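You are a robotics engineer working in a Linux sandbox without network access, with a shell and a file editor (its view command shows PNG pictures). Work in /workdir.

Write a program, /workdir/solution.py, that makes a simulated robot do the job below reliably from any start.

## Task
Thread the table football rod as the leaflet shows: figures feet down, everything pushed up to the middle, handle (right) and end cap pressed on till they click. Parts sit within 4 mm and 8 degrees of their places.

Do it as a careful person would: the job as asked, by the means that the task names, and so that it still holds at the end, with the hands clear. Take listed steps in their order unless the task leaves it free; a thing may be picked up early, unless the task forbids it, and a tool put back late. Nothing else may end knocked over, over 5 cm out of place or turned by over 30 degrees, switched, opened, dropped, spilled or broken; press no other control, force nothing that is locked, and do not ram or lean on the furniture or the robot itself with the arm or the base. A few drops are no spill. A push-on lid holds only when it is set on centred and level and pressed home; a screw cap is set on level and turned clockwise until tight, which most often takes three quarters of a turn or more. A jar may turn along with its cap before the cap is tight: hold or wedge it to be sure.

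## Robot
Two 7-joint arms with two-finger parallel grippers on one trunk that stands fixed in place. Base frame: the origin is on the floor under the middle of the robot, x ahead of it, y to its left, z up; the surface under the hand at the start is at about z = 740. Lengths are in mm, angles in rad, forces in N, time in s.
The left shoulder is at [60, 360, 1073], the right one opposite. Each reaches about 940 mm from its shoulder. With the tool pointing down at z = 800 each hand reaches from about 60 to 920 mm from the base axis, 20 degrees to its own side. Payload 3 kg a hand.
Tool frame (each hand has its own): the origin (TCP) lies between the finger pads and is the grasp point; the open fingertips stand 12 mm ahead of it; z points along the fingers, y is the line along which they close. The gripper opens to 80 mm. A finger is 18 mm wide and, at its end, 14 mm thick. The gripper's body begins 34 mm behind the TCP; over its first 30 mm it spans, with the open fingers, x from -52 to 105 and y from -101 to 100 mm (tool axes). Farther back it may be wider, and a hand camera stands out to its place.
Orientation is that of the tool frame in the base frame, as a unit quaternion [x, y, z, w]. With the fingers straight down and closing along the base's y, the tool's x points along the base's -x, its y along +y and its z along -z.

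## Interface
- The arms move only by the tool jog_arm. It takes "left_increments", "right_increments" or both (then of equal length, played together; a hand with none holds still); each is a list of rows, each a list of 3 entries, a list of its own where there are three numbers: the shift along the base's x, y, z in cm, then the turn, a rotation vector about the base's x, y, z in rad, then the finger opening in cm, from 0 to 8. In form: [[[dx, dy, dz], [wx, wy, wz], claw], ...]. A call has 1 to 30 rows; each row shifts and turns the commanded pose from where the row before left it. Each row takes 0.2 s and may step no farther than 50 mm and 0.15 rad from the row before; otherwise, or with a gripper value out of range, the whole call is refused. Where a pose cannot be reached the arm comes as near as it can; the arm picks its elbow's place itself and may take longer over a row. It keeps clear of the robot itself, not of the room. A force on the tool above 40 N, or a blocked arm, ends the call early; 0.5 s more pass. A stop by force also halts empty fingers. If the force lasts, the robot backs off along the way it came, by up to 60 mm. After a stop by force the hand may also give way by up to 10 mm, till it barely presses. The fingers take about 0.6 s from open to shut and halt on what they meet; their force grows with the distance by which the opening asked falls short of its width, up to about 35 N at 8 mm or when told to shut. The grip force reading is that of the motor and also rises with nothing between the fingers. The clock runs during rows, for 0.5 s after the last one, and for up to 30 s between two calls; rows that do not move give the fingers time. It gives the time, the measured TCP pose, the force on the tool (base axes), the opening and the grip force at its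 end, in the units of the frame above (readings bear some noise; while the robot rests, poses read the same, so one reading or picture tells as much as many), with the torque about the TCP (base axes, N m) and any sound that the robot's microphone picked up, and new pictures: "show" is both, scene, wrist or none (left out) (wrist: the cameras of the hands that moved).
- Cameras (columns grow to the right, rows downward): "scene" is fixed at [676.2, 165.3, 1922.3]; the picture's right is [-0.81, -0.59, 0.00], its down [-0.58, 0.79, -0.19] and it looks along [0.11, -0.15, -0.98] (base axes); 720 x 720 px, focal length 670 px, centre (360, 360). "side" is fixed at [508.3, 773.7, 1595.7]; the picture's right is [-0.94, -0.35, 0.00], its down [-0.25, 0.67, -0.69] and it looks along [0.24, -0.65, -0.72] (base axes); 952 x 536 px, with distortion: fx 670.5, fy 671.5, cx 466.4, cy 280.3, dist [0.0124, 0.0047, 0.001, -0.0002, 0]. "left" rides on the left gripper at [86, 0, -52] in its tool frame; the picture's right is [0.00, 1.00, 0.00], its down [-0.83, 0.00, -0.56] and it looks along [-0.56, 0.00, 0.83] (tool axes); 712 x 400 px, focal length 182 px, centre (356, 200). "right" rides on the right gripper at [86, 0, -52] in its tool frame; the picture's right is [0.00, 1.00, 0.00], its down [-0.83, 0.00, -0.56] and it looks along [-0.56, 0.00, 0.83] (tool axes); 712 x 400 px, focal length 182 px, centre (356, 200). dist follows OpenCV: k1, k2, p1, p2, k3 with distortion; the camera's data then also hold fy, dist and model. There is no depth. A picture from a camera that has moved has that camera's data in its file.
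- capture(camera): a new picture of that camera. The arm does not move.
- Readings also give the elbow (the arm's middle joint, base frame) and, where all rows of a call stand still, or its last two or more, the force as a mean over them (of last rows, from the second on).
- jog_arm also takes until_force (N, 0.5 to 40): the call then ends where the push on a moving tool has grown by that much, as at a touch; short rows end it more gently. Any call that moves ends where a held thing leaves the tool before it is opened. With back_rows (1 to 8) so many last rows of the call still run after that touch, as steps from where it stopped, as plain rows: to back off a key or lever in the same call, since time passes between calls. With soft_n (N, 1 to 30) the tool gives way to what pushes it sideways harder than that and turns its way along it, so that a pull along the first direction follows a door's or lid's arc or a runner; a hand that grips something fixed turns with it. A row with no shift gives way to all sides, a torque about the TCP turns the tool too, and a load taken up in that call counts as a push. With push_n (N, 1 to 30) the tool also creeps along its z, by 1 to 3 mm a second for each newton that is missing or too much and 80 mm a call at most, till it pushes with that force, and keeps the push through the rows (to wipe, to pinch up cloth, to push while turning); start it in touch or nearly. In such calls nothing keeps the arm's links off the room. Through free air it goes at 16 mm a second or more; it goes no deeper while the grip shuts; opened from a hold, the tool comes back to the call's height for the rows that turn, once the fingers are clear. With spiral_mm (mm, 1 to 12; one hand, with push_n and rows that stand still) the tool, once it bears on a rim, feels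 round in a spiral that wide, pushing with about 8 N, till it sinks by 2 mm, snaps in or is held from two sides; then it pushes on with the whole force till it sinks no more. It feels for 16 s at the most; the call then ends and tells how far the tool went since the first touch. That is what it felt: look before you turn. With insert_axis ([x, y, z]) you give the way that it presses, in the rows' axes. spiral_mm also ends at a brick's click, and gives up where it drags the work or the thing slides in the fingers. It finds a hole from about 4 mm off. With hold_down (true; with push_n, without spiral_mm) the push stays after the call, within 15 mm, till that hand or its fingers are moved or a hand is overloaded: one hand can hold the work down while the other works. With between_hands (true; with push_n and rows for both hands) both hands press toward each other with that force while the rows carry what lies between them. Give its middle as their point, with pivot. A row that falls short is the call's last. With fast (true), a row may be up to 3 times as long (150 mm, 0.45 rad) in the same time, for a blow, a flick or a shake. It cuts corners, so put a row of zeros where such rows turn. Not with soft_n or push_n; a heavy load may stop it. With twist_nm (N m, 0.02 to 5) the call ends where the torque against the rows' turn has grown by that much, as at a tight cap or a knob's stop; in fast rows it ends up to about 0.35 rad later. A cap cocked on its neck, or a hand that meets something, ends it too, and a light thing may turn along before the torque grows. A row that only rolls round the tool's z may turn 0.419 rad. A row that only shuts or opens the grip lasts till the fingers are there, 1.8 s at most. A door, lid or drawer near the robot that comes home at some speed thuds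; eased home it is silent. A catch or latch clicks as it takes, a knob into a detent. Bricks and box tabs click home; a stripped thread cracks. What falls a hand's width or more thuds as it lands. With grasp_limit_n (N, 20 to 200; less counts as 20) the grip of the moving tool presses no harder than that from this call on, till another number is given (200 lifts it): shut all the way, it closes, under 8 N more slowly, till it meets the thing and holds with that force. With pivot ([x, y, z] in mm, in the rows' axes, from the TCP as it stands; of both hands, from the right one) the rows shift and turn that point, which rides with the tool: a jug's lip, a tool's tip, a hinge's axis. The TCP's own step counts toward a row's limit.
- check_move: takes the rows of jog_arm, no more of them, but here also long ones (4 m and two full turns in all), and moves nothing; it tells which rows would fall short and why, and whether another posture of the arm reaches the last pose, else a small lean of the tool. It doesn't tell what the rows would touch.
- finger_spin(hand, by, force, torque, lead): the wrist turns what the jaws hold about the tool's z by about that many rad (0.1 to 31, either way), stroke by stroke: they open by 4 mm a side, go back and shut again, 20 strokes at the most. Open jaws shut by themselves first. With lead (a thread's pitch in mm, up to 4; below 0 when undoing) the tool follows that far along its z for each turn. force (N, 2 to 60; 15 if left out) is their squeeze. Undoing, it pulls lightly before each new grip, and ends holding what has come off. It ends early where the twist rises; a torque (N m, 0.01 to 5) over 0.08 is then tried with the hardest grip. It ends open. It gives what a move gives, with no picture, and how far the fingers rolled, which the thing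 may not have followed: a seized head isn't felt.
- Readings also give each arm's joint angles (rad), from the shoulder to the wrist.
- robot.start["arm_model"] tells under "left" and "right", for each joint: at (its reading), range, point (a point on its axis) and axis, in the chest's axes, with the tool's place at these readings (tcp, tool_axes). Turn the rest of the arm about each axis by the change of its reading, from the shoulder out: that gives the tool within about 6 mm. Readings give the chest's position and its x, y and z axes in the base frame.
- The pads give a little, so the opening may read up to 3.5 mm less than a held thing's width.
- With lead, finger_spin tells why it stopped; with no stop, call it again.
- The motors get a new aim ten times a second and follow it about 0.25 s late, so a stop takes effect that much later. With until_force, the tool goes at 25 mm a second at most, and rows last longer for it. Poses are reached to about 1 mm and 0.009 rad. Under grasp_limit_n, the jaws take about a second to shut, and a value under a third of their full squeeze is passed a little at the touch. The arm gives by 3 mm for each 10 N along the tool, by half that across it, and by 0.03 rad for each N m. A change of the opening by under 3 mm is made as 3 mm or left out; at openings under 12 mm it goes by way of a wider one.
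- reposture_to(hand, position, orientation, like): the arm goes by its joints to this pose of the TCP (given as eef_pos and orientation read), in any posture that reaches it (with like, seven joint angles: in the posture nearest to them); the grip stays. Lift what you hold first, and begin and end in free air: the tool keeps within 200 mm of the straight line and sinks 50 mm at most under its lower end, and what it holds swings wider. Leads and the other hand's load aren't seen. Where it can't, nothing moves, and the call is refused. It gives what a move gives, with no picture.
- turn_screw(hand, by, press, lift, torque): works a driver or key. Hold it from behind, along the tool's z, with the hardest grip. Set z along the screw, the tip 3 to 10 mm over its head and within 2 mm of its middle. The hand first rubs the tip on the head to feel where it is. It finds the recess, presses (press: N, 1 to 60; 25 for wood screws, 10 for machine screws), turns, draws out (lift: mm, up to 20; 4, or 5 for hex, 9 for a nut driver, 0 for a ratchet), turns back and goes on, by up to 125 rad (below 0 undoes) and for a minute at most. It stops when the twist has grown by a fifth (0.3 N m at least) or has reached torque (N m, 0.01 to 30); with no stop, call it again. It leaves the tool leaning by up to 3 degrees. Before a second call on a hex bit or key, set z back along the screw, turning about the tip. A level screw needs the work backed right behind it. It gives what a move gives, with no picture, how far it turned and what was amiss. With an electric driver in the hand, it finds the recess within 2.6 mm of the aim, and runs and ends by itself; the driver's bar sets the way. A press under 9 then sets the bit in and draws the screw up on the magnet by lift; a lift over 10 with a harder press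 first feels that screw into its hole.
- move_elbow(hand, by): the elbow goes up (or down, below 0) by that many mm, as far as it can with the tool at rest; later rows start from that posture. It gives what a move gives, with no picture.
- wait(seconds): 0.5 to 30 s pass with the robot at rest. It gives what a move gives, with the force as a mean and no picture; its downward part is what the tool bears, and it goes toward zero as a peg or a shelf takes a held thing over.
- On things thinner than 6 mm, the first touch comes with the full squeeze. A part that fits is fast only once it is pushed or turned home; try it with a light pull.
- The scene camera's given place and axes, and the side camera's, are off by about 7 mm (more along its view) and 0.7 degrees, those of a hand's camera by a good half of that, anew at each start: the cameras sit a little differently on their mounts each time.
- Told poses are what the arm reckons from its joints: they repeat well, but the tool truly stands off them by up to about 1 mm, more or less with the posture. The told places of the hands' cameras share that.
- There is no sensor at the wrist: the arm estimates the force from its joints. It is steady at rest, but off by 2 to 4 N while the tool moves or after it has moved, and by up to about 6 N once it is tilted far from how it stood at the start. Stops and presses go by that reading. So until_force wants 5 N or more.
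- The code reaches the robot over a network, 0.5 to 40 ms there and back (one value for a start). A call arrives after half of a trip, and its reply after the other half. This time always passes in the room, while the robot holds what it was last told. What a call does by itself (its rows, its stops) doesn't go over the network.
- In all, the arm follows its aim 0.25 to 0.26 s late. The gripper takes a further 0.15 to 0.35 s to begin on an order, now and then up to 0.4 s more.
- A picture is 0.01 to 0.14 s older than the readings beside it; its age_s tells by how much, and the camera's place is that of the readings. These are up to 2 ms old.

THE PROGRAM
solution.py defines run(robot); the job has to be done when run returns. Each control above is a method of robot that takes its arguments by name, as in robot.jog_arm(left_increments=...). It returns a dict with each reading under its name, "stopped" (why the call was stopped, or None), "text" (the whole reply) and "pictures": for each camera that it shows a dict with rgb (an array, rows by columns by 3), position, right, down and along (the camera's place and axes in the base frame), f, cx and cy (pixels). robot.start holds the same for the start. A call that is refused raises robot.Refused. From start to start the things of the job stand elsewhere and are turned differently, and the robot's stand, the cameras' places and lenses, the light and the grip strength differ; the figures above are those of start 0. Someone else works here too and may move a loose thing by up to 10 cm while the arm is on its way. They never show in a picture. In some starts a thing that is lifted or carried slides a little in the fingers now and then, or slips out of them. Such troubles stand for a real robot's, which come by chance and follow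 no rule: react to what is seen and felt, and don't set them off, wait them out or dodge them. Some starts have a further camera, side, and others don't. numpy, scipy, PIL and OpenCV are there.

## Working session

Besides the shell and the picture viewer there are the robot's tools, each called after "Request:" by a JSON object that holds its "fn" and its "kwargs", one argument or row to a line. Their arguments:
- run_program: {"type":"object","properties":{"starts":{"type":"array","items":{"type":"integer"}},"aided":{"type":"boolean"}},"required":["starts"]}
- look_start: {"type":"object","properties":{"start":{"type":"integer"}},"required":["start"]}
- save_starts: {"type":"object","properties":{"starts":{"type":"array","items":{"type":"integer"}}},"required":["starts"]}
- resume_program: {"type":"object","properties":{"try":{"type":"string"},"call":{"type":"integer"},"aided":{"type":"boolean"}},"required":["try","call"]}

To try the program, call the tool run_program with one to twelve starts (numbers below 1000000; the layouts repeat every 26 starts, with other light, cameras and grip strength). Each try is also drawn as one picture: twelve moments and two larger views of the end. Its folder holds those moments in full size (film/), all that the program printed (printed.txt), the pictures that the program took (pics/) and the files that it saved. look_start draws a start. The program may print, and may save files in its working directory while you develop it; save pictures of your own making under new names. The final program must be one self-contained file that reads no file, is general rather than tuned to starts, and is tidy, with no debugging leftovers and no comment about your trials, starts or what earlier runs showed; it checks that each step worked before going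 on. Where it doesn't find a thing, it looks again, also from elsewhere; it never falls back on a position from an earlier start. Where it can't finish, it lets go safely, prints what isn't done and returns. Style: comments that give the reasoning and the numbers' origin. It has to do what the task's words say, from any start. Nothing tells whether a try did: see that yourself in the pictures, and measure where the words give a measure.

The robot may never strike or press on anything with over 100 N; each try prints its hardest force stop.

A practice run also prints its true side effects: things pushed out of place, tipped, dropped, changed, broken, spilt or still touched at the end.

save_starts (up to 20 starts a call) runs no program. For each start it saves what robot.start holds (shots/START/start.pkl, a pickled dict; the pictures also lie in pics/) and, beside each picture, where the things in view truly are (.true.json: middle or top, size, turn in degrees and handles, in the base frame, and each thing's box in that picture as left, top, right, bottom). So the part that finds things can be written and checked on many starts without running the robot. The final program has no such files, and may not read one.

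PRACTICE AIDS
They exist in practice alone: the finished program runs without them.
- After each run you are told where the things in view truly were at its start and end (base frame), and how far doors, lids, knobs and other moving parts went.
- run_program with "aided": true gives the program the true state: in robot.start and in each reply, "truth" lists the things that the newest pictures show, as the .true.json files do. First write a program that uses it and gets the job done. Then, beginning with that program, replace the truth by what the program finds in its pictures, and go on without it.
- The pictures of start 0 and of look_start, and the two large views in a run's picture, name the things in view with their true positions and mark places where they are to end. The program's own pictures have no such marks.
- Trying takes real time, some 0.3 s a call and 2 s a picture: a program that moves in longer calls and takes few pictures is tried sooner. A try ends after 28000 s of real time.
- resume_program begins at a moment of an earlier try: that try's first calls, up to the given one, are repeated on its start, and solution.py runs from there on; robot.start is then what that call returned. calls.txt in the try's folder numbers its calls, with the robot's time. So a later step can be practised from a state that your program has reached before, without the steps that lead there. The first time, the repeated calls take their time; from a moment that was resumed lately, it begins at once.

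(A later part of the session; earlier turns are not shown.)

Request:
{"fn": "run_program", "kwargs": {
  "starts": [205,210],
  "aided": true
}}

```text
start 205: the program crashed; ended at 834 s after 570 calls; force stops 1, the hardest at 40 N; side effects: ball was pushed out of place; rod board left is still touched; picture: runs/023_start205/film.png
truly, at the start (base frame, mm): football figure middle [700.0, 46.0, 800.0], turned -92.0 degrees; spacer tube middle [622.0, 4.0, 759.0], turned -92.0 degrees; football figure middle [697.0, -14.0, 800.0], turned -92.0 degrees; nylon washer middle [695.0, -69.0, 763.0], turned -92.0 degrees; buffer spring middle [618.0, -111.0, 758.0], turned -92.0 degrees; nylon washer middle [694.0, -116.0, 763.0], turned -92.0 degrees; rubber bumper middle [615.0, -179.0, 762.0], turned -92.0 degrees; rod bearing middle [613.0, -241.0, 765.0], turned -92.0 degrees; football figure middle [711.0, 204.0, 800.0], turned -111.0 degrees; spacer tube middle [655.0, 272.0, 759.0], turned -111.0 degrees; football figure middle [732.0, 260.0, 800.0], turned -111.0 degrees; nylon washer middle [751.0, 311.0, 763.0], turned -111.0 degrees; buffer spring middle [696.0, 380.0, 758.0], turned -111.0 degrees; nylon washer middle [767.0, 355.0, 763.0], turned -111.0 degrees; rubber bumper middle [719.0, 444.0, 762.0], turned -111.0 degrees; rod bearing middle [741.0, 502.0, 765.0], turned -111.0 degrees
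truly, at the end (base frame, mm): football figure middle [762.0, -319.0, 751.0], turned 154.0 degrees; spacer tube middle [820.0, -35.0, 854.0], turned -90.0 degrees; football figure middle [820.0, -105.0, 834.0], turned -90.0 degrees; nylon washer middle [820.0, -120.0, 854.0], turned -90.0 degrees; buffer spring middle [820.0, -142.0, 854.0], turned -90.0 degrees; nylon washer middle [820.0, -165.0, 854.0], turned -90.0 degrees; rubber bumper middle [820.0, -178.0, 854.0], turned -90.0 degrees; rod bearing middle [820.0, -205.0, 854.0], turned -90.0 degrees; football figure middle [820.0, 150.0, 834.0], turned -90.0 degrees; spacer tube middle [820.0, 220.0, 854.0], turned -90.0 degrees; football figure middle [820.0, 290.0, 834.0], turned -90.0 degrees; nylon washer middle [820.0, 304.0, 854.0], turned -90.0 degrees; buffer spring middle [820.0, 327.0, 854.0], turned -90.0 degrees; nylon washer middle [820.0, 350.0, 854.0], turned -89.0 degrees; rubber bumper middle [820.0, 363.0, 854.0], turned -89.0 degrees; rod bearing middle [820.0, 389.0, 854.0], turned -90.0 degrees
SKIP right figure the figure lies where the hand cannot take it
Traceback (most recent call last):
  File "solution.py", line 1537, in run
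    _run(_Spy(robot))
    ~~~~^^^^^^^^^^^^^
  File "solution.py", line 1479, in run
    half.put_board_back()
    ~~~~~~~~~~~~~~~~~~~^^
  File "solution.py", line 1019, in put_board_back
    self.drag_board(board.towards(home, .88))     # short of it, to keep the hand off the rod
    ~~~~~~~~~~~~~~~^^^^^^^^^^^^^^^^^^^^^^^^^^
  File "solution.py", line 992, in drag_board
    hand.move(end, step=max(6, np.linalg.norm(end.at - start.at) / 25),
    ~~~~~~~~~^^^^^^^^^^^^^^^^^^^^^^^^^^^^^^^^^^^^^^^^^^^^^^^^^^^^^^^^^^
  File "solution.py", line 556, in move
    raise Trouble(stopped)
<run_path>.Trouble: stopped in row 3 (left hand): the force on the tool passed its limit at 40 N (the readings are from after the stop); the commanded pose is now the measured one

start 210: the program crashed; ended at 327 s after 212 calls; force stops 1, the hardest at 40 N; side effects: rod board right is still touched; picture: runs/023_start210/film.png
truly, at the start (base frame, mm): football figure middle [723.0, -6.0, 800.0], turned -74.0 degrees; spacer tube middle [662.0, -71.0, 759.0], turned -74.0 degrees; football figure middle [739.0, -64.0, 800.0], turned -74.0 degrees; nylon washer middle [754.0, -117.0, 763.0], turned -74.0 degrees; buffer spring middle [694.0, -181.0, 758.0], turned -74.0 degrees; nylon washer middle [767.0, -162.0, 763.0], turned -74.0 degrees; rubber bumper middle [712.0, -246.0, 762.0], turned -74.0 degrees; rod bearing middle [730.0, -306.0, 765.0], turned -74.0 degrees; football figure middle [701.0, 193.0, 800.0], turned -109.0 degrees; spacer tube middle [644.0, 260.0, 759.0], turned -109.0 degrees; football figure middle [721.0, 250.0, 800.0], turned -109.0 degrees; nylon washer middle [739.0, 302.0, 763.0], turned -109.0 degrees; buffer spring middle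 [681.0, 369.0, 758.0], turned -109.0 degrees; nylon washer middle [754.0, 346.0, 763.0], turned -109.0 degrees; rubber bumper middle [703.0, 433.0, 762.0], turned -109.0 degrees; rod bearing middle [723.0, 492.0, 765.0], turned -109.0 degrees
truly, at the end (base frame, mm): football figure middle [820.0, 10.0, 834.0], turned -90.0 degrees; spacer tube middle [820.0, -59.0, 854.0], turned -90.0 degrees; football figure middle [820.0, -129.0, 834.0], turned -90.0 degrees; nylon washer middle [820.0, -144.0, 854.0], turned -90.0 degrees; buffer spring middle [820.0, -166.0, 854.0], turned -90.0 degrees; nylon washer middle [820.0, -189.0, 854.0], turned -90.0 degrees; rubber bumper middle [820.0, -202.0, 854.0], turned -90.0 degrees; rod bearing middle [820.0, -228.0, 854.0], turned -90.0 degrees; football figure middle [701.0, 193.0, 800.0], turned -109.0 degrees; spacer tube middle [644.0, 260.0, 759.0], turned -109.0 degrees; football figure middle [721.0, 250.0, 800.0], turned -109.0 degrees; nylon washer middle [739.0, 302.0, 763.0], turned -109.0 degrees; buffer spring middle [681.0, 369.0, 758.0], turned -109.0 degrees; nylon washer middle [754.0, 346.0, 763.0], turned -109.0 degrees; rubber bumper middle [703.0, 433.0, 762.0], turned -109.0 degrees; rod bearing middle [723.0, 492.0, 765.0], turned -109.0 degrees
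Traceback (most recent call last):
  File "solution.py", line 1537, in run
    _run(_Spy(robot))
    ~~~~^^^^^^^^^^^^^
  File "solution.py", line 1479, in run
    half.put_board_back()
    ~~~~~~~~~~~~~~~~~~~^^
  File "solution.py", line 1019, in put_board_back
    self.drag_board(board.towards(home, .88))     # short of it, to keep the hand off the rod
    ~~~~~~~~~~~~~~~^^^^^^^^^^^^^^^^^^^^^^^^^^
  File "solution.py", line 992, in drag_board
    hand.move(end, step=max(6, np.linalg.norm(end.at - start.at) / 25),
    ~~~~~~~~~^^^^^^^^^^^^^^^^^^^^^^^^^^^^^^^^^^^^^^^^^^^^^^^^^^^^^^^^^^
  File "solution.py", line 556, in move
    raise Trouble(stopped)
<run_path>.Trouble: stopped in row 4 (right hand): the force on the tool passed its limit at 40 N (the readings are from after the stop); the commanded pose is now the measured one
```

```bash
cd /workdir; grep -v "pic " runs/023_start205/notes.txt | cut -c1-200 | head -48; echo ...; grep -E "plumb|head|TROUBLE|!!" runs/023_start205/notes.txt | tail -22| cut -c1-200; echo; grep -E "plumb|head|TROUBLE|!!|held|ball" runs/023_start210/notes.txt | cut -c1-200
```

```text
[3 6] r survey_room rod [822.6  81.3 854.5] -0.59 board [654.  -99.5] -2.41
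[5 9] r survey_board rod [822.6  81.3 854.5] -0.59 board [ 654.5 -101.5] -2.47
[5 9] r ball [ 711.3 -388.2  762. ] 1.53 True
[7 10] r survey_board rod [822.6  81.3 854.5] -0.59 board [ 654.5 -101.9] -2.34
[14 22] r survey_board rod [822.6  81.3 854.5] -0.59 board [ 647.1 -101.9] -0.59
[34 58] r feel_rod rod [819.4  79.8 854. ] 0.04 board [ 647.1 -101.9] -0.59
[37 62] r locate figure [ 0.5 -0.7  0. ] 0.00 0.50
[40 67] r closed figure 25.60 26
[42 70]   !! carry thread stopped in row 6 (right hand): the held thing left the tool; the comma None
[42 70] r TROUBLE figure Trouble('stopped in row 6 (right hand): the held thing left the tool; 
[47 77] r survey_board rod [819.4  79.8 854. ] 0.04 board [ 646.2 -102. ] -0.27
[47 77] r sighting figure [687.9 112.1 752. ] x[   0    0 -100] z[-19  98   0] 1.25
[53 80] r TROUBLE figure Trouble('the arm did not get there')
[57 84] r survey_board rod [819.4  79.8 854. ] 0.04 board [ 647.1 -101.8] -0.58
[57 84] r sighting figure [689.6 110.4 752. ] x[   0    0 -100] z[-17  98   0] 1.29
[63 87] r TROUBLE figure Trouble('the arm did not get there')
[67 92] r survey_board rod [819.4  79.8 854. ] 0.04 board [ 646.4 -101.4] -0.90
[67 92] r sighting figure [688.5 109.7 752. ] x[   0    0 -100] z[-19  98   0] 1.26
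[75 96]   TRUTH [([687.0, 90.0, 762.0], 90.0, 108), ([687.0, -12.0, 800.0], -90.0, 0), ([711.0, 204.0, 800.0], -111.0, 0)]
[75 96] r close figure [687.2 106.  753. ] x[-99 -13   0] z[-13  99   9] 1.42 True
[78 96] r plan figure tool [691.4  79.5 762.9] x[-45  87 -21] z[ 10 -18 -98] 22 45.96 seating 0 x[100   0   0] z[  0 -96  29] place None
[80 100] r locate figure [1.8 5.7 2. ] 0.75 0.50
[83 105] r closed figure 21.10 22
[88 117] r held [ -0.   -3.  -13.5] 14.00 21.10
[91 121] r thread figure 0 0 1.18 [-0.8 -1.9  0.6]
[96 127] r thread figure 3 0 5.48 [-1.  -0.8 -0.4]
[100 132] r thread figure -3 0 5.58 [ 0.7 -3.  -0.4]
[104 136] r thread figure 6 0 5.38 [-0.4 -0.7 -1. ]
[108 141] r thread figure -6 0 5.88 [ 0.9 -2.3 -0.9]
[112 146] r thread figure 9 0 5.68 [ 1.8 -2.7 -0.4]
[116 151] r thread figure 0 3 5.88 [-1.5 -2.4 -0.7]
[120 155] r thread figure 0 -3 4.68 [ 1.9 -3.4  0.8]
[124 160] r thread figure 3 3 5.48 [ 0.  -3.1 -1.7]
[128 165] r thread figure 3 -3 4.88 [ 1.4 -0.7 -0.1]
[130 166] r TROUBLE figure Trouble('the figure does not go on the rod')
[137 182] r survey_board rod [819.4  79.8 854. ] 0.04 board [ 651.3 -100.6] -2.08
[137 182] r sighting figure [670.6 115.1 752. ] x[   0    0 -100] z[-79  62   0] 1.45
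[142 187]   TRUTH [([681.0, 97.0, 761.0], 119.0, 106), ([711.0, 204.0, 800.0], -111.0, 0)]
[142 187] r close figure [667.9 114.5 752. ] x[   0    0 -100] z[-62  78   0] 1.21 False
[145 192] r sighting figure [680.3 113.1 753. ] x[36 93  0] z[ 93 -36   9] 0.98
[152 197]   TRUTH [([681.0, 97.0, 761.0], 119.0, 106), ([711.0, 204.0, 800.0], -111.0, 0)]
[152 197] r close figure [669.3 113.9 752. ] x[   0    0 -100] z[-62  78   0] 1.34 True
[155 197] r plan figure tool [669.  114.8 756.4] x[ 31 -93  21] z[  7 -20 -98] 26 50.22 seating 0 x[-100    0    0] z[  0   0 100] place None
[157 203] r locate figure [-0.   0.4 -0.3] 0.00 0.46
[160 207] r closed figure 26.90 26
[165 218] r held [-0.2  0.  -1.2] 3.37 26.90
[167 221] r thread figure 0 0 0.70 [-0.9 -3.7 -1.8]
[171 226] r thread figure 3 0 13.30 [-0.8 -2.4  1.3]
...
[42 70]   !! carry thread stopped in row 6 (right hand): the held thing left the tool; the comma None
[42 70] r TROUBLE figure Trouble('stopped in row 6 (right hand): the held thing left the tool; 
[53 80] r TROUBLE figure Trouble('the arm did not get there')
[63 87] r TROUBLE figure Trouble('the arm did not get there')
[130 166] r TROUBLE figure Trouble('the figure does not go on the rod')
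[176 232]   !! grip let_go None thud
[337 481]   !! press_on finish None snap
[343 489]   pic 38 set_plumb
[343 489] r plumb [-0.4  1. ] 0.82
[455 672]   !! carry thread stopped in row 6 (left hand): the held thing left the tool; the comman None
[455 672] l TROUBLE spring Trouble('stopped in row 6 (left hand): the held thing left the tool; t
[546 801]   !! press_on finish None snap
[552 809]   pic 66 set_plumb
[552 809] l plumb [-1.1  0. ] 0.83
[554 811]   pic 67 set_plumb
[554 811] l plumb [-1.6 -3.8] 0.74
[559 819] l head 16.60 [-0.4 -1.1  0.7] [820.  290.6 884. ] x[  0 100   0] z[   0    0 -100]
[563 825]   pic 68 set_plumb
[563 825] l plumb [-0.8 -0.2] 0.75
[570 834]   !! drag_board put_board_back stopped in row 3 (left hand): the force on the tool passed its limit a None

[5 9] r ball [ 654.7 -402.5  762. ] 1.70 True
[43 76] r held [ 0.2 -0.  -1.3] 0.50 25.30
[77 132] r held [-0.2 -0.  -0.7] 0.13 25.60
[195 305]   !! press_on finish None snap
[201 313]   pic 25 set_plumb
[201 313] r plumb [-0.3  0.2] 0.79
[203 315]   pic 26 set_plumb
[203 315] r plumb [0.8 0.8] 0.77
[212 327]   !! drag_board put_board_back stopped in row 4 (right hand): the force on the tool passed its limit  None
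```

```bash
cd /workdir && ls && wc -l src/*.py && cat mk.sh && cat src/p1_shapes.py
```

```text
__pycache__
base.py
boards.pkl
crop.py
dev
e1.py
e10.py
e11.py
e2.py
e3.py
e4.py
e5.py
e6.py
e7.py
e8.py
e9.py
kin.py
lib0.py
mk.sh
mont.py
old
pics
runs
shots
solution.py
src
start0
v
   57 src/dev.py
   24 src/dev_inject.py
   19 src/dev_skip.py
  212 src/p1_shapes.py
  269 src/p2_vision.py
  196 src/p3_hand.py
   90 src/p4_grips.py
  713 src/p5_job.py
 1580 total
cd /workdir/src; cat p1_*.py p2_*.py p3_*.py p4_*.py p5_*.py > ../solution.py; [ "$1" = final ] || cat dev.py "$@" >> ../solution.py
"""Threads the table football rod as the leaflet shows: right half first, then the left.

Each hand serves its own half. It finds the stand, the rod and the parts' board with its own
camera, feels for the rod's tip, and then takes one part after the other: look, grip, look at
the part in the fingers, thread, push home. Lengths are in mm, forces in N.
"""
from collections import namedtuple
from itertools import islice

import cv2
import numpy as np
from scipy.ndimage import map_coordinates
from scipy.spatial import ConvexHull
from scipy.spatial.distance import cdist
from scipy.spatial.transform import Rotation


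class Trouble(Exception):
    """A step did not work."""


class Stuck(Trouble):
    """Trying again would not help."""


# ---------------------------------------------------------------- geometry

X, Y, UP = SAME = np.eye(3)


def unit(vector):
    return vector / np.linalg.norm(vector)


def level(vector):
    return vector * [1, 1, 0]


def turn(axis, degrees):
    return Rotation.from_rotvec(np.radians(degrees) * np.asarray(axis)).as_matrix()


def turn_between(first, second):
    """The rotation vector (base axes) that takes one set of axes to the other."""
    return Rotation.from_matrix(second @ first.T).as_rotvec()


def degrees_between(first, second):
    return np.degrees(np.linalg.norm(turn_between(first, second)))


def upright(direction):
    """Axes (as columns) with x level along the direction and z up."""
    x = unit(level(direction))
    return np.column_stack([x, np.cross(UP, x), UP])


def downward(direction, pitch=0):
    """Tool axes with the fingers down and the camera on the side of the direction.

    A positive pitch lowers the camera's side of the hand.
    """
    return upright(direction) * [1, -1, -1] @ turn(Y, -pitch)


class Pose(namedtuple('Pose', 'at axes')):
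    """A frame: its origin, and its axes as columns."""

    def place(self, points):
        return np.asarray(points) @ self.axes.T + self.at

    def local(self, points):
        return (np.asarray(points) - self.at) @ self.axes

    def times(self, inner):
        return Pose(self.place(inner.at), self.axes @ inner.axes)

    def inverse(self):
        return Pose(-self.at @ self.axes, self.axes.T)

    def shifted(self, shift):
        return Pose(self.at + shift, self.axes)

    def slid(self, x, y, degrees, z=0):
        """Moved and turned over the table."""
        return Pose(self.at + [x, y, z], turn(UP, degrees) @ self.axes)

    def swung(self, point, axes):
        """Turned about a point."""
        return Pose(point + axes @ (self.at - point), axes @ self.axes)

    def towards(self, other, share):
        swing = Rotation.from_rotvec(share * turn_between(self.axes, other.axes)).as_matrix()
        return Pose(self.at + share * (other.at - self.at), swing @ self.axes)

    def at_height(self, height):
        return Pose(level(self.at) + height * UP, self.axes)

    def back(self, distance):
        """A tool drawn back along its fingers."""
        return self.shifted(-distance * self.axes[:, 2])


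def climb(score, scales, start=None):
    """Maximise by pattern search, with steps from the given scales down to a sixteenth."""
    steps = np.diag(np.array(scales, float))
    best = np.zeros(len(steps)) if start is None else np.array(start, float)
    top = score(best)
    for _ in range(5):
        for _ in range(15):
            before = best
            for step in [*steps, *-steps, None]:
                trial = 2 * best - before if step is None else best + step
                value = score(trial)
                if value > top:
                    best, top = trial, value
            if best is before:
                break
        steps = steps / 2
    return best, top


def grid(*ranges):
    return np.stack(np.meshgrid(*ranges), -1).reshape(-1, len(ranges))


# ---------------------------------------------------------------- the things of the job
# Sizes are those of the things themselves, measured in pictures and between the fingers.
# A shape is a list of convex solids, each given by its corners.

def lathe(*profile):
    """A solid of revolution about x, from (x, radius) pairs."""
    angles = np.linspace(0, 2 * np.pi, 20, endpoint=False)
    return np.array([(x, r * np.cos(a), r * np.sin(a)) for x, r in profile for a in angles])


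def box(xs, ys, zs):
    return grid(xs, ys, zs).astype(float)


def sphere(radius):
    return lathe(*[(radius * np.cos(a), radius * np.sin(a)) for a in np.linspace(.2, np.pi - .2, 7)])


# A part's frame lies in the middle of its bore, x along the bore and away from the rod's
# middle, z towards a figure's head. "hold" is where along x the pads take it.
Kind = namedtuple('Kind', 'name colour length width hold shape')

HEAD = 22       # middle of a figure's head above its bore
FOOT = 72       # a figure's sole below its bore
FIGURE = Kind('figure', 'red', 24, 26, 0, [
    lathe((-12, 13), (12, 13)),
    lathe((-9.5, 3), (-6, 7.5), (0, 9.5), (6, 7.5), (9.5, 3)) + HEAD * UP,
    box((-11, 11), (-10, 10), (-32, 0)),
    box((-8.5, 8.5), (-6, 6), (-60, -32)),
    box((-9.5, 9.5), (-7, 7), (-FOOT, -60))])
# Held near its inner end, the tube goes on far enough to guide itself before the hand has to.
TUBE = Kind('tube', 'black', 116, 21, -35, [lathe((-58, 10.5), (58, 10.5))])
WASHER = Kind('washer', 'white', 5, 31, 0, [lathe((-2.5, 15.5), (2.5, 15.5))])
SPRING = Kind('spring', 'steel', 40, 21, 0, [lathe((-20, 10.5), (20, 10.5))])
BUMPER = Kind('bumper', 'black', 22, 29, 0, [lathe((-11, 14.5), (11, 14.5))])
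# The pads barely fit between the bearing's flanges, so they take the outer flange.
BEARING = Kind('bearing', 'yellow', 30, 35, 12, [
    lathe((-15, 17.5), (-10, 17.5)), lathe((-10, 13), (10, 13)), lathe((10, 17.5), (15, 17.5))])
HANDLE = Kind('handle', 'black', 110, 31, 0, [lathe((-55, 15.5), (45, 16), (55, 11))])
CAP = Kind('cap', 'red', 29, 23.3, 5, [lathe((-14.5, 11.7), (10.5, 11.7), (14.5, 9))])
BORE = 14.8
DEPTH = {'handle': 65, 'cap': 20}     # how far the rod goes into the two closed parts
# The game's ball lies in a dish, which has to be left alone.
BALL = Kind('ball', 'white', 35, 35, 0, [sphere(17.5)])
DISH = [lathe((0, 42), (42, 42)) @ turn(Y, 90)]

TABLE = 740
TABLE_HALF = 615    # the table's ends, from the rod's middle
TABLE_EDGE = 262    # its near edge, from the rod
BOARD_TOP = TABLE + 8
# A board's frame lies in its middle, on its top, x along it and away from the rod's middle.
BOARD_HALF = np.array([173.5, 66])
BOARD = [box((-173.5, 173.5), (-66, 66), (-8, 0))]
# The leaflet's order from the middle outward, with each part's cradle: along the board, and
# across it towards the rod. The handle or the cap follows, from the last cradle.
ORDER = [(FIGURE, -150.5, 39), (TUBE, -105.5, -37), (FIGURE, -90.5, 39), (WASHER, -35.5, 39),
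         (SPRING, 9.5, -37), (WASHER, 11.5, 39), (BUMPER, 77.5, -37), (BEARING, 139.5, -37)]
LAST_CRADLE = (109.5, 39)


def cradle_shape(kind):
    """What stands up from the board round a part: a socket, a slot or two rails."""
    if kind is FIGURE:
        return [box((-14, 14), (-12, 12), (0, 12))]
    if kind is WASHER:
        return [box((-6.5, 6.5), (-14, 14), (0, 9))]
    return [box((-kind.length / 2, kind.length / 2), (y - 2, y + 2), (0, 4)) for y in (-12.5, 12.5)]


def resting_poses(kind):
    """The ways in which a part comes to rest on a level support, its usual way first."""
    if kind is FIGURE:      # on its feet, on its back, on its side
        return [Pose(FOOT * UP, SAME), Pose(13 * UP, turn(X, 85)), Pose(12 * UP, turn(Y, 90))]
    ends = () if kind.length > 50 else (-90, 90) if kind is CAP else (-90,)
    return [Pose(kind.width / 2 * UP, SAME)] + [Pose(kind.length / 2 * UP, turn(Y, end)) for end in ends]


# The stand's frame lies on the table under the rod's middle, x along the rod.
ROD_HEIGHT = 114.5
ROD_RADIUS = 7
ROD_HALF = 400
COLLAR = 58     # from the middle to the face that the first figure rests on
HALF_ROD = [lathe((COLLAR, ROD_RADIUS), (ROD_HALF, ROD_RADIUS))]
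STAND = [box((-50, 50), (-55, 55), (0, 8)), box((-18, 18), (-14, 14), (8, 97)),
         box((-26, 26), (-28, 28), (97, 131))]
```

```bash
cd /workdir && cat src/p2_vision.py
```

```text
# ---------------------------------------------------------------- seeing

class View:
    """A hand camera's picture, with one map per colour: +1 where it is, -1 where it is not."""

    def __init__(self, picture, position, cast):
        self.position = position
        self.axes = np.array([picture['right'], picture['down'], picture['along']])
        self.focal = picture['f']
        self.middle = np.array([picture['cx'], picture['cy']])
        self.size = np.array(picture['rgb'].shape[1::-1])
        # Log ratios of the channels hardly change with the light. Less the camera's cast they
        # are about (0, 0) for grey, (.37, .31) for the table and (.22, .36) for a board.
        light, warm, yellow = self.split(picture['rgb'])
        warm, yellow = warm - cast[0], yellow - cast[1]
        self.channels = light, 2 * warm, 2 * yellow
        grey = (.33 - abs(warm) - abs(yellow)) / .15
        maps = {'red': (warm - yellow - .27) / .12,
                'yellow': np.minimum((yellow - warm - .3) / .12, warm / .1 + 1),
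                'green': (-warm - .2) / .1}
        wood = (np.max([grey, *maps.values()], axis=0) < -.5).astype(np.float32)
        # A grey thing is black or white by comparison with the wood round it.
        share = cv2.blur(wood, (81, 81))
        shade = light - (cv2.blur(light * wood, (81, 81)) + .01 * light.mean()) / (share + .01)
        rough = np.sqrt(cv2.blur((light - cv2.blur(light, (5, 5))) ** 2, (3, 3)))
        maps['black'] = np.minimum(grey + .5, (.25 - shade) / .2)
        maps['white'] = np.minimum(grey + .5, shade / .2 + .5)
        maps['steel'] = np.minimum(cv2.blur(np.clip(grey, -1, 1), (5, 5)) + .8, rough / .04 - 1.5)
        self.maps = {name: np.clip(values, -1, 1) for name, values in maps.items()}
        # A board is yellower than the table, which is most of the wood in a wide view.
        tan = cv2.GaussianBlur(yellow - 1.2 * warm, (0, 0), .8)
        table = np.percentile(tan[wood > 0], 30) if wood.any() else 0
        self.maps['board'] = np.clip((tan - table - .12) / .06, -1, 1) * wood

    @staticmethod
    def split(rgb):
        logs = np.log(cv2.GaussianBlur(rgb.astype(np.float32), (0, 0), .6) + 6)
        return logs[..., 1], logs[..., 0] - logs[..., 1], logs[..., 1] - logs[..., 2]

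    def project(self, points):
        seen = (points - self.position) @ self.axes.T
        return self.middle + self.focal * seen[..., :2] / np.maximum(seen[..., 2:], 5)

    def on_plane(self, pixels, height):
        """The points at this height that the pixels show."""
        rays = (pixels - self.middle) / self.focal @ self.axes[:2] + self.axes[2]
        return self.position + rays * (height - self.position[2]) / np.minimum(rays[..., 2:], -1e-3)

    def hide(self, solids):
        """Make the picture say nothing about the colour of what lies behind these solids."""
        for solid in solids:
            if ((solid - self.position) @ self.axes[2]).min() > 5:
                outline = cv2.convexHull(np.round(self.project(solid) - .5).astype(np.int32))
                for values in self.maps.values():
                    cv2.fillConvexPoly(values, outline, 0)
                    cv2.polylines(values, [outline], True, 0, 3)

    @staticmethod
    def sample(image, pixels):
        return map_coordinates(image, [pixels[..., 1] - .5, pixels[..., 0] - .5], order=1)

    def cover(self, shape, pose, colour):
        """The colour's sum over the shape's silhouette, and that silhouette's area in pixels."""
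        solids = [self.project(pose.place(solid)) for solid in shape]
        corners = np.vstack(solids)
        low = np.clip(np.floor(corners.min(0)).astype(int), 0, self.size - 1)
        high = np.clip(np.ceil(corners.max(0)).astype(int), low + 1, self.size)
        mask = np.zeros((high - low)[::-1] * 4, np.uint8)      # four times finer than the pixels
        for solid in solids:
            outline = cv2.convexHull(np.round((solid - low) * 64 - 8).astype(np.int32))
            cv2.fillConvexPoly(mask, outline, 255, cv2.LINE_8, 4)
        mask = cv2.resize(mask, tuple(high - low), interpolation=cv2.INTER_AREA) / np.float32(255)
        return (mask * self.maps[colour][low[1]:high[1], low[0]:high[0]]).sum(), mask.sum() + 1e-3

    def outline(self, shape, pose):
        """How sharply the picture changes across the solids' outlines, from 0 to 1."""
        points, normals, lengths = [], [], []
        for solid in shape:
            corners = cv2.convexHull(self.project(pose.place(solid)).astype(np.float32))[:, 0]
            sides = np.roll(corners, -1, 0) - corners
            length = np.linalg.norm(sides, axis=1) + 1e-6
            count = np.clip(np.ceil(length / 3), 1, 40).astype(int)
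            side = np.repeat(np.arange(len(sides)), count)
            share = (np.arange(len(side)) - (np.cumsum(count) - count)[side] + .5) / count[side]
            points.append(corners[side] + share[:, None] * sides[side])
            normals.append((sides[:, ::-1] * [1, -1] / length[:, None])[side])
            lengths.append((length / count)[side])
        points, normals = np.vstack(points), np.vstack(normals)
        pairs = np.stack([points + normals, points - normals])
        inside = ((pairs > 1) & (pairs < self.size - 1)).all(axis=(0, 2))
        step = np.linalg.norm([np.diff(self.sample(c, pairs), axis=0)[0] for c in self.channels], axis=0)
        return np.average(inside * step / (step + .3), weights=np.concatenate(lengths))


def camera_cast(picture):
    """The colour cast, read off the gripper's grey body in the picture's last rows."""
    return [np.median(channel[-8:, 200:-200]) for channel in View.split(picture['rgb'])[1:]]


def camera_mount(picture, tool, opening):
    """Where the camera truly sits in the tool's frame; its told place is several mm off.

    The dark pads meet the bright fingers along known edges: 9 mm behind the pad's face, from
    z = -3.5 to 12 and x = -9 to 9. The right place is the one that lays these on their picture.
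    """
    view = View(picture, np.array(picture['position']), (0, 0))
    share = np.linspace(.12, .88, 12)[:, None]
    edge = np.vstack([[9, 0, 12] - share * [0, 0, 15.5], [9, 0, -3.5] - share * [18, 0, 0]])

    def brightness(errors, depth):
        points = np.vstack([edge + side * (opening / 2 + depth) * Y for side in (-1, 1)])
        return view.sample(view.channels[0], view.project(tool.place(points) - errors[:, None]))

    best = np.zeros(3)
    for reach, step, across in (14, 1, 1), (1.6, .4, .7), (.4, .1, .7):
        # The error is larger along the view, where it also shows less.
        errors = best + grid(*[np.arange(-reach, reach + step / 2, step)] * 3) * [1, 1, 1.7] @ view.axes
        contrast = brightness(errors, 9 + across) - brightness(errors, 9 - across)
        best = errors[np.clip(contrast, -.2, .8).mean(1).argmax()]
    return tool.local(view.position + best)


def find_stand(view):
    """The stand's pose with x to the left, or None. It is the green thing of the right shape."""
    _, _, stats, middles = cv2.connectedComponentsWithStats((view.maps['green'] > 0).astype(np.uint8))
    best, top = None, .5
    for index in 1 + np.argsort(-stats[1:, cv2.CC_STAT_AREA])[:4]:
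        guess = Pose(view.on_plane(middles[index], TABLE + 60) - 60 * UP, upright(Y))
        change, _ = climb(lambda c: view.cover(STAND, guess.slid(*c), 'green')[0], (12, 12, 8))
        total, area = view.cover(STAND, guess.slid(*change), 'green')
        match = total / max(area, stats[index, cv2.CC_STAT_AREA], 500)
        if match > top:
            best, top = guess.slid(*change), match
    return best


def find_rod(view, stand):
    """The rod's frame with x to the left, or None: a sharp, shiny line through the stand's head."""
    shape = HALF_ROD + [-HALF_ROD[0]]
    guess = stand.shifted(ROD_HEIGHT * UP)

    def score(change):
        pose = guess.slid(change[0], 0, change[1])
        total, area = view.cover(shape, pose, 'steel')
        return view.outline(shape, pose) + .2 * total / area

    start = max(grid((-6., 0, 6), np.arange(-25, 25, .7)), key=score)
    change, top = climb(score, (2, .3), start)
    return guess.slid(change[0], 0, change[1]) if top > .4 else None


def find_board(view, rod):
    """The pose of the board on the rod frame's side of the stand, or None."""
    cell, best, top = 4, None, 0
    steps = np.arange(-400, 400, cell)
    points = np.stack([*np.meshgrid(steps, steps), np.zeros((len(steps),) * 2)], -1)
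    middle = level(rod.place([200, 0, 0])) - 100 * X + BOARD_TOP * UP
    inner, outer = [tuple((2 * BOARD_HALF + rim).astype(int) // cell) for rim in (0, 30)]
    for degrees in range(-45, 46, 3):
        frame = Pose(middle, turn(UP, degrees) @ upright(rod.axes[:, 0]))
        places = frame.place(points)
        flat = view.sample(view.maps['board'], view.project(places))
        # Board colour inside and table all round, so that two boards in line are kept apart.
        match = (2 * cv2.boxFilter(flat, -1, inner, normalize=False)
                 - cv2.boxFilter(flat, -1, outer, normalize=False))
        match[rod.local(places)[..., 0] < 40] = 0
        if match.max() > top:
            best, top = Pose(places.reshape(-1, 3)[match.argmax()], frame.axes), match.max()
    if best is None:
        return None
    change, _ = climb(lambda c: view.cover(BOARD, best.slid(*c), 'board')[0], (3, 3, 1))
    total, area = view.cover(BOARD, best.slid(*change), 'board')
    return best.slid(*change) if total > .35 * area else None


def edges(view, kind, pose):
    """A part's shape with the circles of the end face that the camera sees."""
    side = np.sign(pose.local(view.position)[0])
    if kind is BALL or (kind.name in DEPTH and side > 0):
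        return kind.shape
    face = side * kind.length / 2
    return kind.shape + [lathe((face, BORE / 2)), lathe((face, kind.width / 2))]


def looks_right(view, kind, pose):
    """Whether the picture shows the part in this pose.

    Where a part is, its outline's sharpness is about .6 and its colour's share about .8; bare
    wood gives .2 and -1. A washer has less colour, for its bore and for the shade on its face.
    """
    total, area = view.cover(kind.shape, pose, kind.colour)
    return view.outline(kind.shape, pose) > .4 and total / area > (-.2 if kind is WASHER else .25)


def fit_resting(views, kind, guess, scales):
    """Slide a part over its support till it lies on its pictures: (pose, score).

    The scales are the first steps in x, y, degrees and height; 0 leaves that one as it is.
    """
    areas = [view.cover(kind.shape, guess, kind.colour)[1] for view in views]

    def score(change):
        pose = guess.slid(*change)
        return np.mean([view.cover(kind.shape, pose, kind.colour)[0] / area + view.outline(kind.shape, pose)
                        for view, area in zip(views, areas)])

    change, top = climb(score, scales)
    return guess.slid(*change), top


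def sightings(view, kind, room, ways):
    """Poses on the table or a board in which the picture may show the part, the best first."""
    pixels = np.stack(np.meshgrid(*map(np.arange, view.size)), -1) + .5
    mask = (cv2.blur(view.maps[kind.colour], (3, 3)) > 0) & room.on_table(view.on_plane(pixels, TABLE + 10))
    mask = cv2.morphologyEx(mask.astype(np.uint8), cv2.MORPH_CLOSE, np.ones((3, 3)))
    _, _, stats, middles = cv2.connectedComponentsWithStats(mask)
    corners = np.vstack(kind.shape)
    middle = (corners.min(0) + corners.max(0)) / 2
    found = []
    for index in 1 + np.argsort(-stats[1:, cv2.CC_STAT_AREA])[:8]:
        size, options = stats[index, cv2.CC_STAT_AREA], []

        def score(pose):
            total, area = view.cover(kind.shape, pose, kind.colour)
            return total / max(area, size) + view.outline(edges(view, kind, pose), pose)

        for way in ways:
            rise = way.place(middle)[2]
            support = room.support(view.on_plane(middles[index], TABLE + 4 + rise))
            point = view.on_plane(middles[index], support + rise)
            start = Pose(point - way.axes @ middle, way.axes)
            if not .15 < size / view.cover(kind.shape, start, kind.colour)[1] < 8:
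                continue
            # A part that lies one way or the other is tried both ways, since they look much alike.
            one_way = kind.name in DEPTH or kind is FIGURE
            for yaws in np.arange(0, 360, 15).reshape(2, -1)[:1 + one_way]:
                guess = max((start.swung(point, turn(UP, yaw)) for yaw in yaws), key=score)
                change, top = climb(lambda c: score(guess.slid(*c)), (4, 4, 8))
                options.append((top, guess.slid(*change)))
        if options:
            found.append(max(options, key=lambda option: option[0]))
    return sorted(found, key=lambda option: -option[0])


def fit_held_figure(view, tool, guess):
    """A held figure's pose. It can only have moved in the pads' plane: two shifts and a turn."""
    shape = edges(view, FIGURE, guess)
    down = unit(tool.axes[2, [0, 2]]) * -1

    def moved(change):
        along, across = change[1] * down, change[0] * down[::-1] * [1, -1]
        shift = tool.axes[:, [0, 2]] @ (along + across)
        return guess.swung(tool.at, turn(tool.axes[:, 1], change[2])).shifted(shift)

    area = view.cover(FIGURE.shape, guess, 'red')[1]

    def colour(change):
        return view.cover(FIGURE.shape, moved(change), 'red')[0] / area

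    def outline(change):
        # Small moves are likelier, which settles what a single view leaves open.
        return view.outline(shape, moved(change)) - .01 * np.linalg.norm(change / [2, 8, 4])

    # The colour finds it from afar. Shade takes the colour away, so the outline has the last word.
    starts = sorted(grid((-8., 0, 8), np.arange(-4, 37, 4), np.arange(-30, 31, 10)), key=colour)[-3:]
    starts = [climb(lambda c: colour(c) + outline(c), (2, 2, 4), start)[0] for start in starts]
    changes = [climb(outline, (1, 1, 2), start)[0] for start in [np.zeros(3), *starts]]
    return moved(max(changes, key=lambda c: outline(c) + .2 * colour(c)))
```

```bash
cd /workdir && cat src/p3_hand.py src/p4_grips.py
```

```text
# ---------------------------------------------------------------- moving

TIPS = 12.4     # fingertips ahead of the TCP
PAD = 9         # half a finger's width


def hand_boxes(opening):
    """The hand as boxes (low corner, high corner) in the tool's frame.

    All but the fingers are 5 mm larger than they are, since they must never touch anything.
    """
    gap = opening / 2
    boxes = [((-31, -105, -125), (31, 105, -29)),       # body
             ((-57, -27, -100), (110, 27, -29)),        # camera and its counterpart
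             ((-60, -60, -260), (60, 60, -125))]        # wrist
    for side in -1, 1:
        for thick, front, rear in (14, TIPS, -8), (26, -8, -34):
            ys = sorted([side * gap, side * (gap + thick)])
            boxes.append(((-PAD, ys[0], rear), (PAD, ys[1], front)))
    return boxes


class Hand:
    """One arm with its gripper and camera."""

    def __init__(self, robot, side):
        self.robot, self.side = robot, side
        self.casts = [camera_cast(robot.start['pictures'][side])]
        self.mount = None
        self.clicked = False
        self.read(robot.start)
        self.aim, self.opening = self.pose, self.width      # what the arm was last told

    def read(self, reply):
        axes = Rotation.from_quat(reply[self.side + '_orientation']).as_matrix()
        self.pose = Pose(np.array(reply[self.side + '_eef_pos']), axes)
        self.force = np.array(reply[self.side + '_contact_force'])
        self.width = reply[self.side + '_gripper_width']
        self.clicked |= any(word in str(reply.get('heard')) for word in ('snap', 'click'))

    def rows(self, poses):
        claw = float(np.clip(self.opening / 10, 0, 8))
        return {self.side + '_increments': [
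            [list((end.at - start.at) / 10), list(turn_between(start.axes, end.axes)), claw]
            for start, end in zip(poses, poses[1:])]}

    def move(self, *way, step=40, turning=7.5, wait=0, rest=0, **options):
        """Go through the poses in straight lines. True if until_force ended the move.

        A row goes step mm and turning degrees at most. Wait and rest are still rows before and after.
        """
        poses = [self.aim] * (1 + wait)
        for index, goal in enumerate(way, 1):
            start = poses[-1]
            count = int(np.ceil(max(np.linalg.norm(goal.at - start.at) / step,
                                    degrees_between(start.axes, goal.axes) / turning, 1)))
            poses += [start.towards(goal, row / count) for row in range(1, count + 1)]
            poses += [goal] * (rest if index == len(way) else 1)    # a still row keeps a corner sharp
        for first in range(0, len(poses) - 1, 30):
            batch = poses[first:first + 31]
            reply = self.robot.jog_arm(**self.rows(batch), **options)
            self.read(reply)
            stopped = reply['stopped']
            if not stopped:
                self.aim = batch[-1]
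            elif 'as much as was asked' in stopped:
                # The arm's aim is then on the line, as far on as the tool got.
                shift = batch[-1].at - batch[0].at
                share = (self.pose.at - batch[0].at) @ shift / max(shift @ shift, 1e-6)
                self.aim = batch[0].towards(batch[-1], share)
                return True
            else:
                self.aim = self.pose
                raise Trouble(stopped)
        return False

    def touch(self, goal, force, step=4):
        """Go towards the pose until something stays in the way. True if something did.

        The force estimate jumps now and then, so a stop counts when a second try gets no farther.
        """
        last = None
        while self.move(goal, step=step, until_force=force):
            if last is not None and np.linalg.norm(self.pose.at - last) < 1:
                return True
            last = self.pose.at
        return False

    def grip(self, opening, **options):
        self.opening = opening
        self.move(self.aim, rest=2, **options)

    def settle(self):
        """At rest in free air: count further moves from where the tool really is."""
        self.aim = self.pose

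    def relax(self):
        """In contact: aim at where the tool really is, so that it stops pushing."""
        self.move(self.pose, step=5)

    def reaches(self, *way):
        try:
            return 'short' not in self.robot.check_move(**self.rows([self.aim, *way]))['text']
        except self.robot.Refused:
            return False

    def look(self):
        """A picture from the hand at rest. The first must be taken with the fingers open and empty."""
        picture = self.robot.capture(camera=self.side)['pictures'][self.side]
        if self.mount is None:
            self.mount = camera_mount(picture, self.pose, self.width)
        self.casts.append(camera_cast(picture))
        return View(picture, self.pose.place(self.mount), np.median(self.casts, axis=0))


# ---------------------------------------------------------------- what is where

def cloud(shape):
    """Points about 6 mm apart that fill the shape."""
    points = []
    for solid in shape:
        inner = grid(*[np.linspace(low, high, 2 * int((high - low) / 12) + 3)
                       for low, high in zip(solid.min(0), solid.max(0))])
        faces = ConvexHull(solid).equations
        points += [solid, inner[(inner @ faces[:, :3].T + faces[:, 3] < .3).all(1)]]
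    return np.vstack(points)


def clearance(tool, boxes, points):
    """The least distance from boxes that ride on the tool to the points or to the table."""
    lows, highs = np.array(boxes, float).transpose(1, 0, 2)
    up = tool.axes[2]
    least = tool.at[2] + np.minimum(lows * up, highs * up).sum(1).min() - TABLE
    local = tool.local(points)
    local = local[((local > lows.min(0) - 30) & (local < highs.max(0) + 30)).all(1)][:, None]
    if len(local):
        gaps = np.maximum(np.maximum(lows - local, local - highs), 0)
        least = min(least, np.sqrt((gaps ** 2).sum(2).min()))
    return least


class Part:
    """Its state is 'cradle', 'loose' (lying elsewhere), 'lost', 'held', 'rod' or 'home'."""

    def __init__(self, kind, cradle, seat):
        self.kind = kind
        self.cradle = cradle        # its pose on the board
        self.seat = seat            # distance of its inner face from the rod's middle when home
        self.state, self.pose = 'cradle', None
        self.view = None            # the picture from above that a loose part was found in
        self.cloud = cloud(kind.shape)


class Room:
    """All that the hands have to keep clear of."""

    def __init__(self):
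        self.stand = self.rod = self.dish = None
        self.halves = []
        self.rod_shape = [lathe((-ROD_HALF, ROD_RADIUS), (ROD_HALF, ROD_RADIUS)),
                          lathe((-COLLAR, 11), (COLLAR, 11))]
        self.clouds = {'rod': cloud(self.rod_shape), 'stand': cloud(STAND), 'dish': cloud(DISH)}

    def parts(self, without=None):
        """The parts whose place is known, outside the hands."""
        return [part for half in self.halves for part in half.parts
                if part.pose and part.state not in ('held', 'lost') and part is not without]

    def obstacles(self, without=None):
        points = [np.zeros((0, 3))]
        points += [getattr(self, name).place(cloud) for name, cloud in self.clouds.items() if getattr(self, name)]
        points += [half.board.place(half.board_cloud) for half in self.halves if half.board]
        points += [part.pose.place(part.cloud) for part in self.parts(without)]
        if self.rod:
            # The leaflets lean back at 52 degrees, from 55 mm behind the rod or behind a stray part.
            foot = max([55] + [20 - self.rod.local(part.pose.at)[1] for part in self.parts()])
            points.append(self.stand.place(grid(np.arange(-600, 600, 10), np.arange(0, 280, 10))
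                                           @ [X, [0, -.62, .79]] - foot * Y))
        return np.vstack(points)

    def solids(self, without=None):
        """The known things that could be taken for a part in a picture."""
        things = [(self.rod, self.rod_shape), (self.stand, STAND), (self.dish, [BALL.shape[0] + 22 * UP])]
        things += [(part.pose, part.kind.shape) for part in self.parts(without)]
        return [pose.place(solid) for pose, shape in things if pose for solid in shape]

    def on_table(self, points, margin=0):
        """Whether points lie over the table, up to where the arms' reach ends behind the rod."""
        along, near = np.moveaxis(self.rod.local(points), -1, 0)[:2]
        return (abs(along) < TABLE_HALF - margin) & (near < TABLE_EDGE - margin) & (near > -120)

    def support(self, point):
        """The height of the table or board under the point."""
        over = any((abs(half.board.local(point)[:2]) < BOARD_HALF).all() for half in self.halves if half.board)
        return BOARD_TOP if over else TABLE


# ---------------------------------------------------------------- ways to take a part

WIDE = downward(-X)     # the camera on the robot's side of the hand sees the table's whole width
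HOVER = 62              # from this far behind its grip a part is seen well ahead of the fingers
GAP = 10                # between a carried part and the rod's tip
FLIP = np.diag([1., -1, -1])
PAD_MIDDLE = 4.5        # ahead of the TCP

# The tool's pose, the part's pose once the pads have lined it up, the width between the pads,
# the opening to come with, and a cost: the degrees by which it all strays from an easy grip.
Grip = namedtuple('Grip', 'tool part width opening cost')


def heading(axes):
    """Degrees by which the wrist is turned from WIDE. It turns about 130 either way."""
    return np.degrees(np.arctan2(axes[0, 1], axes[1, 1]))


def holds(kind, pose):
    """Where level pads can close on a resting part: (point, camera's direction, width, cost)."""
    bore = pose.axes[:, 0]
    if kind is FIGURE:
        body = pose.axes[:, 2]
        if abs(bore[2]) > .7:       # on its side: across the hub or the chest
            places = [(0 * UP, body, 26, 0), (-22 * UP, body, 20, 15)]
        elif abs(body[2]) > .7:     # on its feet
            places = [(0 * UP, bore, 26, 0)]
        else:                       # on its back: by its sides, far enough from the bore to pass the rod
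            places = [(-25 * UP, body, 22, 0), (-46 * UP, body, 17, 25)]
    elif abs(bore[2]) > .7:         # standing on an end: near the top, from any side
        top = np.sign(bore[2]) * (kind.hold if kind is BEARING else max(kind.length / 2 - 9, 0))
        places = [(top * X, turn(UP, degrees) @ X, kind.width, 0) for degrees in range(0, 180, 15)]
    elif kind.length > 50:
        places = [(along * X, bore, kind.width, abs(along - kind.hold) / 4) for along in (-35, -15, 0, 15, 35)]
    else:                           # across, or else by its ends
        alongs = {kind.hold, -kind.hold} if kind is BEARING else [kind.hold]
        places = [(along * X, bore, kind.width, 0) for along in alongs]
        places.append((0 * X, np.cross(UP, bore), kind.length, 10))
    return [(pose.place(point), side * direction, width, cost)
            for point, direction, width, cost in places for side in (1, -1)]


def grips(kind, pose):
    """All grips on a resting part, with the part in the pads' middle."""
    # A long part may also be taken askew, and the closing pads turn it.
    skews = (0, -20, 20, -40, 40) if kind.length > 50 or kind is FIGURE else (0,)
    for point, direction, width, cost in holds(kind, pose):
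        for skew, pitch in grid(skews, (0, 12, 24, -12, -22, -32, -40)):
            swing, angle = turn(UP, skew), np.radians(abs(skew))
            axes = downward(swing @ direction, pitch)
            opening = width / np.cos(angle) + 2 * PAD * np.tan(angle)
            if abs(heading(axes)) < 130:
                for play in 16, 9:
                    yield Grip(Pose(point, axes).back(PAD_MIDDLE), pose.swung(point, swing), width, opening + play,
                               cost + abs(pitch) / 2 + 1.5 * abs(skew) + 16 - play + abs(heading(axes)) / 30)


def fitted(grip, points, own):
    """The grip with the fingers as deep as there is room, or None.

    Own are the part's points, which only the rest of the hand has to keep clear of.
    """
    boxes, down = hand_boxes(grip.opening), -grip.tool.axes[2]
    # From the pads' middle to the lowest place of their front edge.
    lowest = np.array([np.clip(down[0] * 25, -PAD, PAD), 0, TIPS - PAD_MIDDLE])
    for share, margin in (0, 1.5), (.3, 1.5), (.5, 1.5), (.7, 1), (.87, 0):
        tool = grip.tool.shifted(grip.tool.axes @ lowest * -share)
        if clearance(tool, boxes, points) > margin and clearance(tool, boxes[:3], own) > 0:
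            free = all(clearance(tool.back(way), boxes, points) > 2 for way in (12, 25, 45, HOVER))
            return grip._replace(tool=tool) if free else None
    return None


def seatings(kind, in_hand, outward):
    """How a held part may be turned on the rod, as (cost, its axes in the rod's frame).

    The hand must come from above or from beyond the tip, never from the rod's side of the part.
    """
    for flip in [SAME] if kind.name in DEPTH else [SAME, turn(UP, 180)]:
        tool = flip @ in_hand.axes.T
        back = -tool[:, 2]
        pitch = np.degrees(np.arcsin(np.clip(back[0], -1, 1)))
        if -25 < pitch < 80:
            for lean in 0, 20, 35, 50:
                axes = turn(X, np.degrees(np.arctan2(back[1], back[2])) - outward * lean) @ flip
                camera_inward = (axes @ in_hand.axes.T)[0, 0] < -.1
                if kind is not FIGURE or axes[2, 2] > -.75:     # feet up, it would not swing down
                    yield abs(pitch) / 2 + lean / 3 + 25 * camera_inward, axes
```

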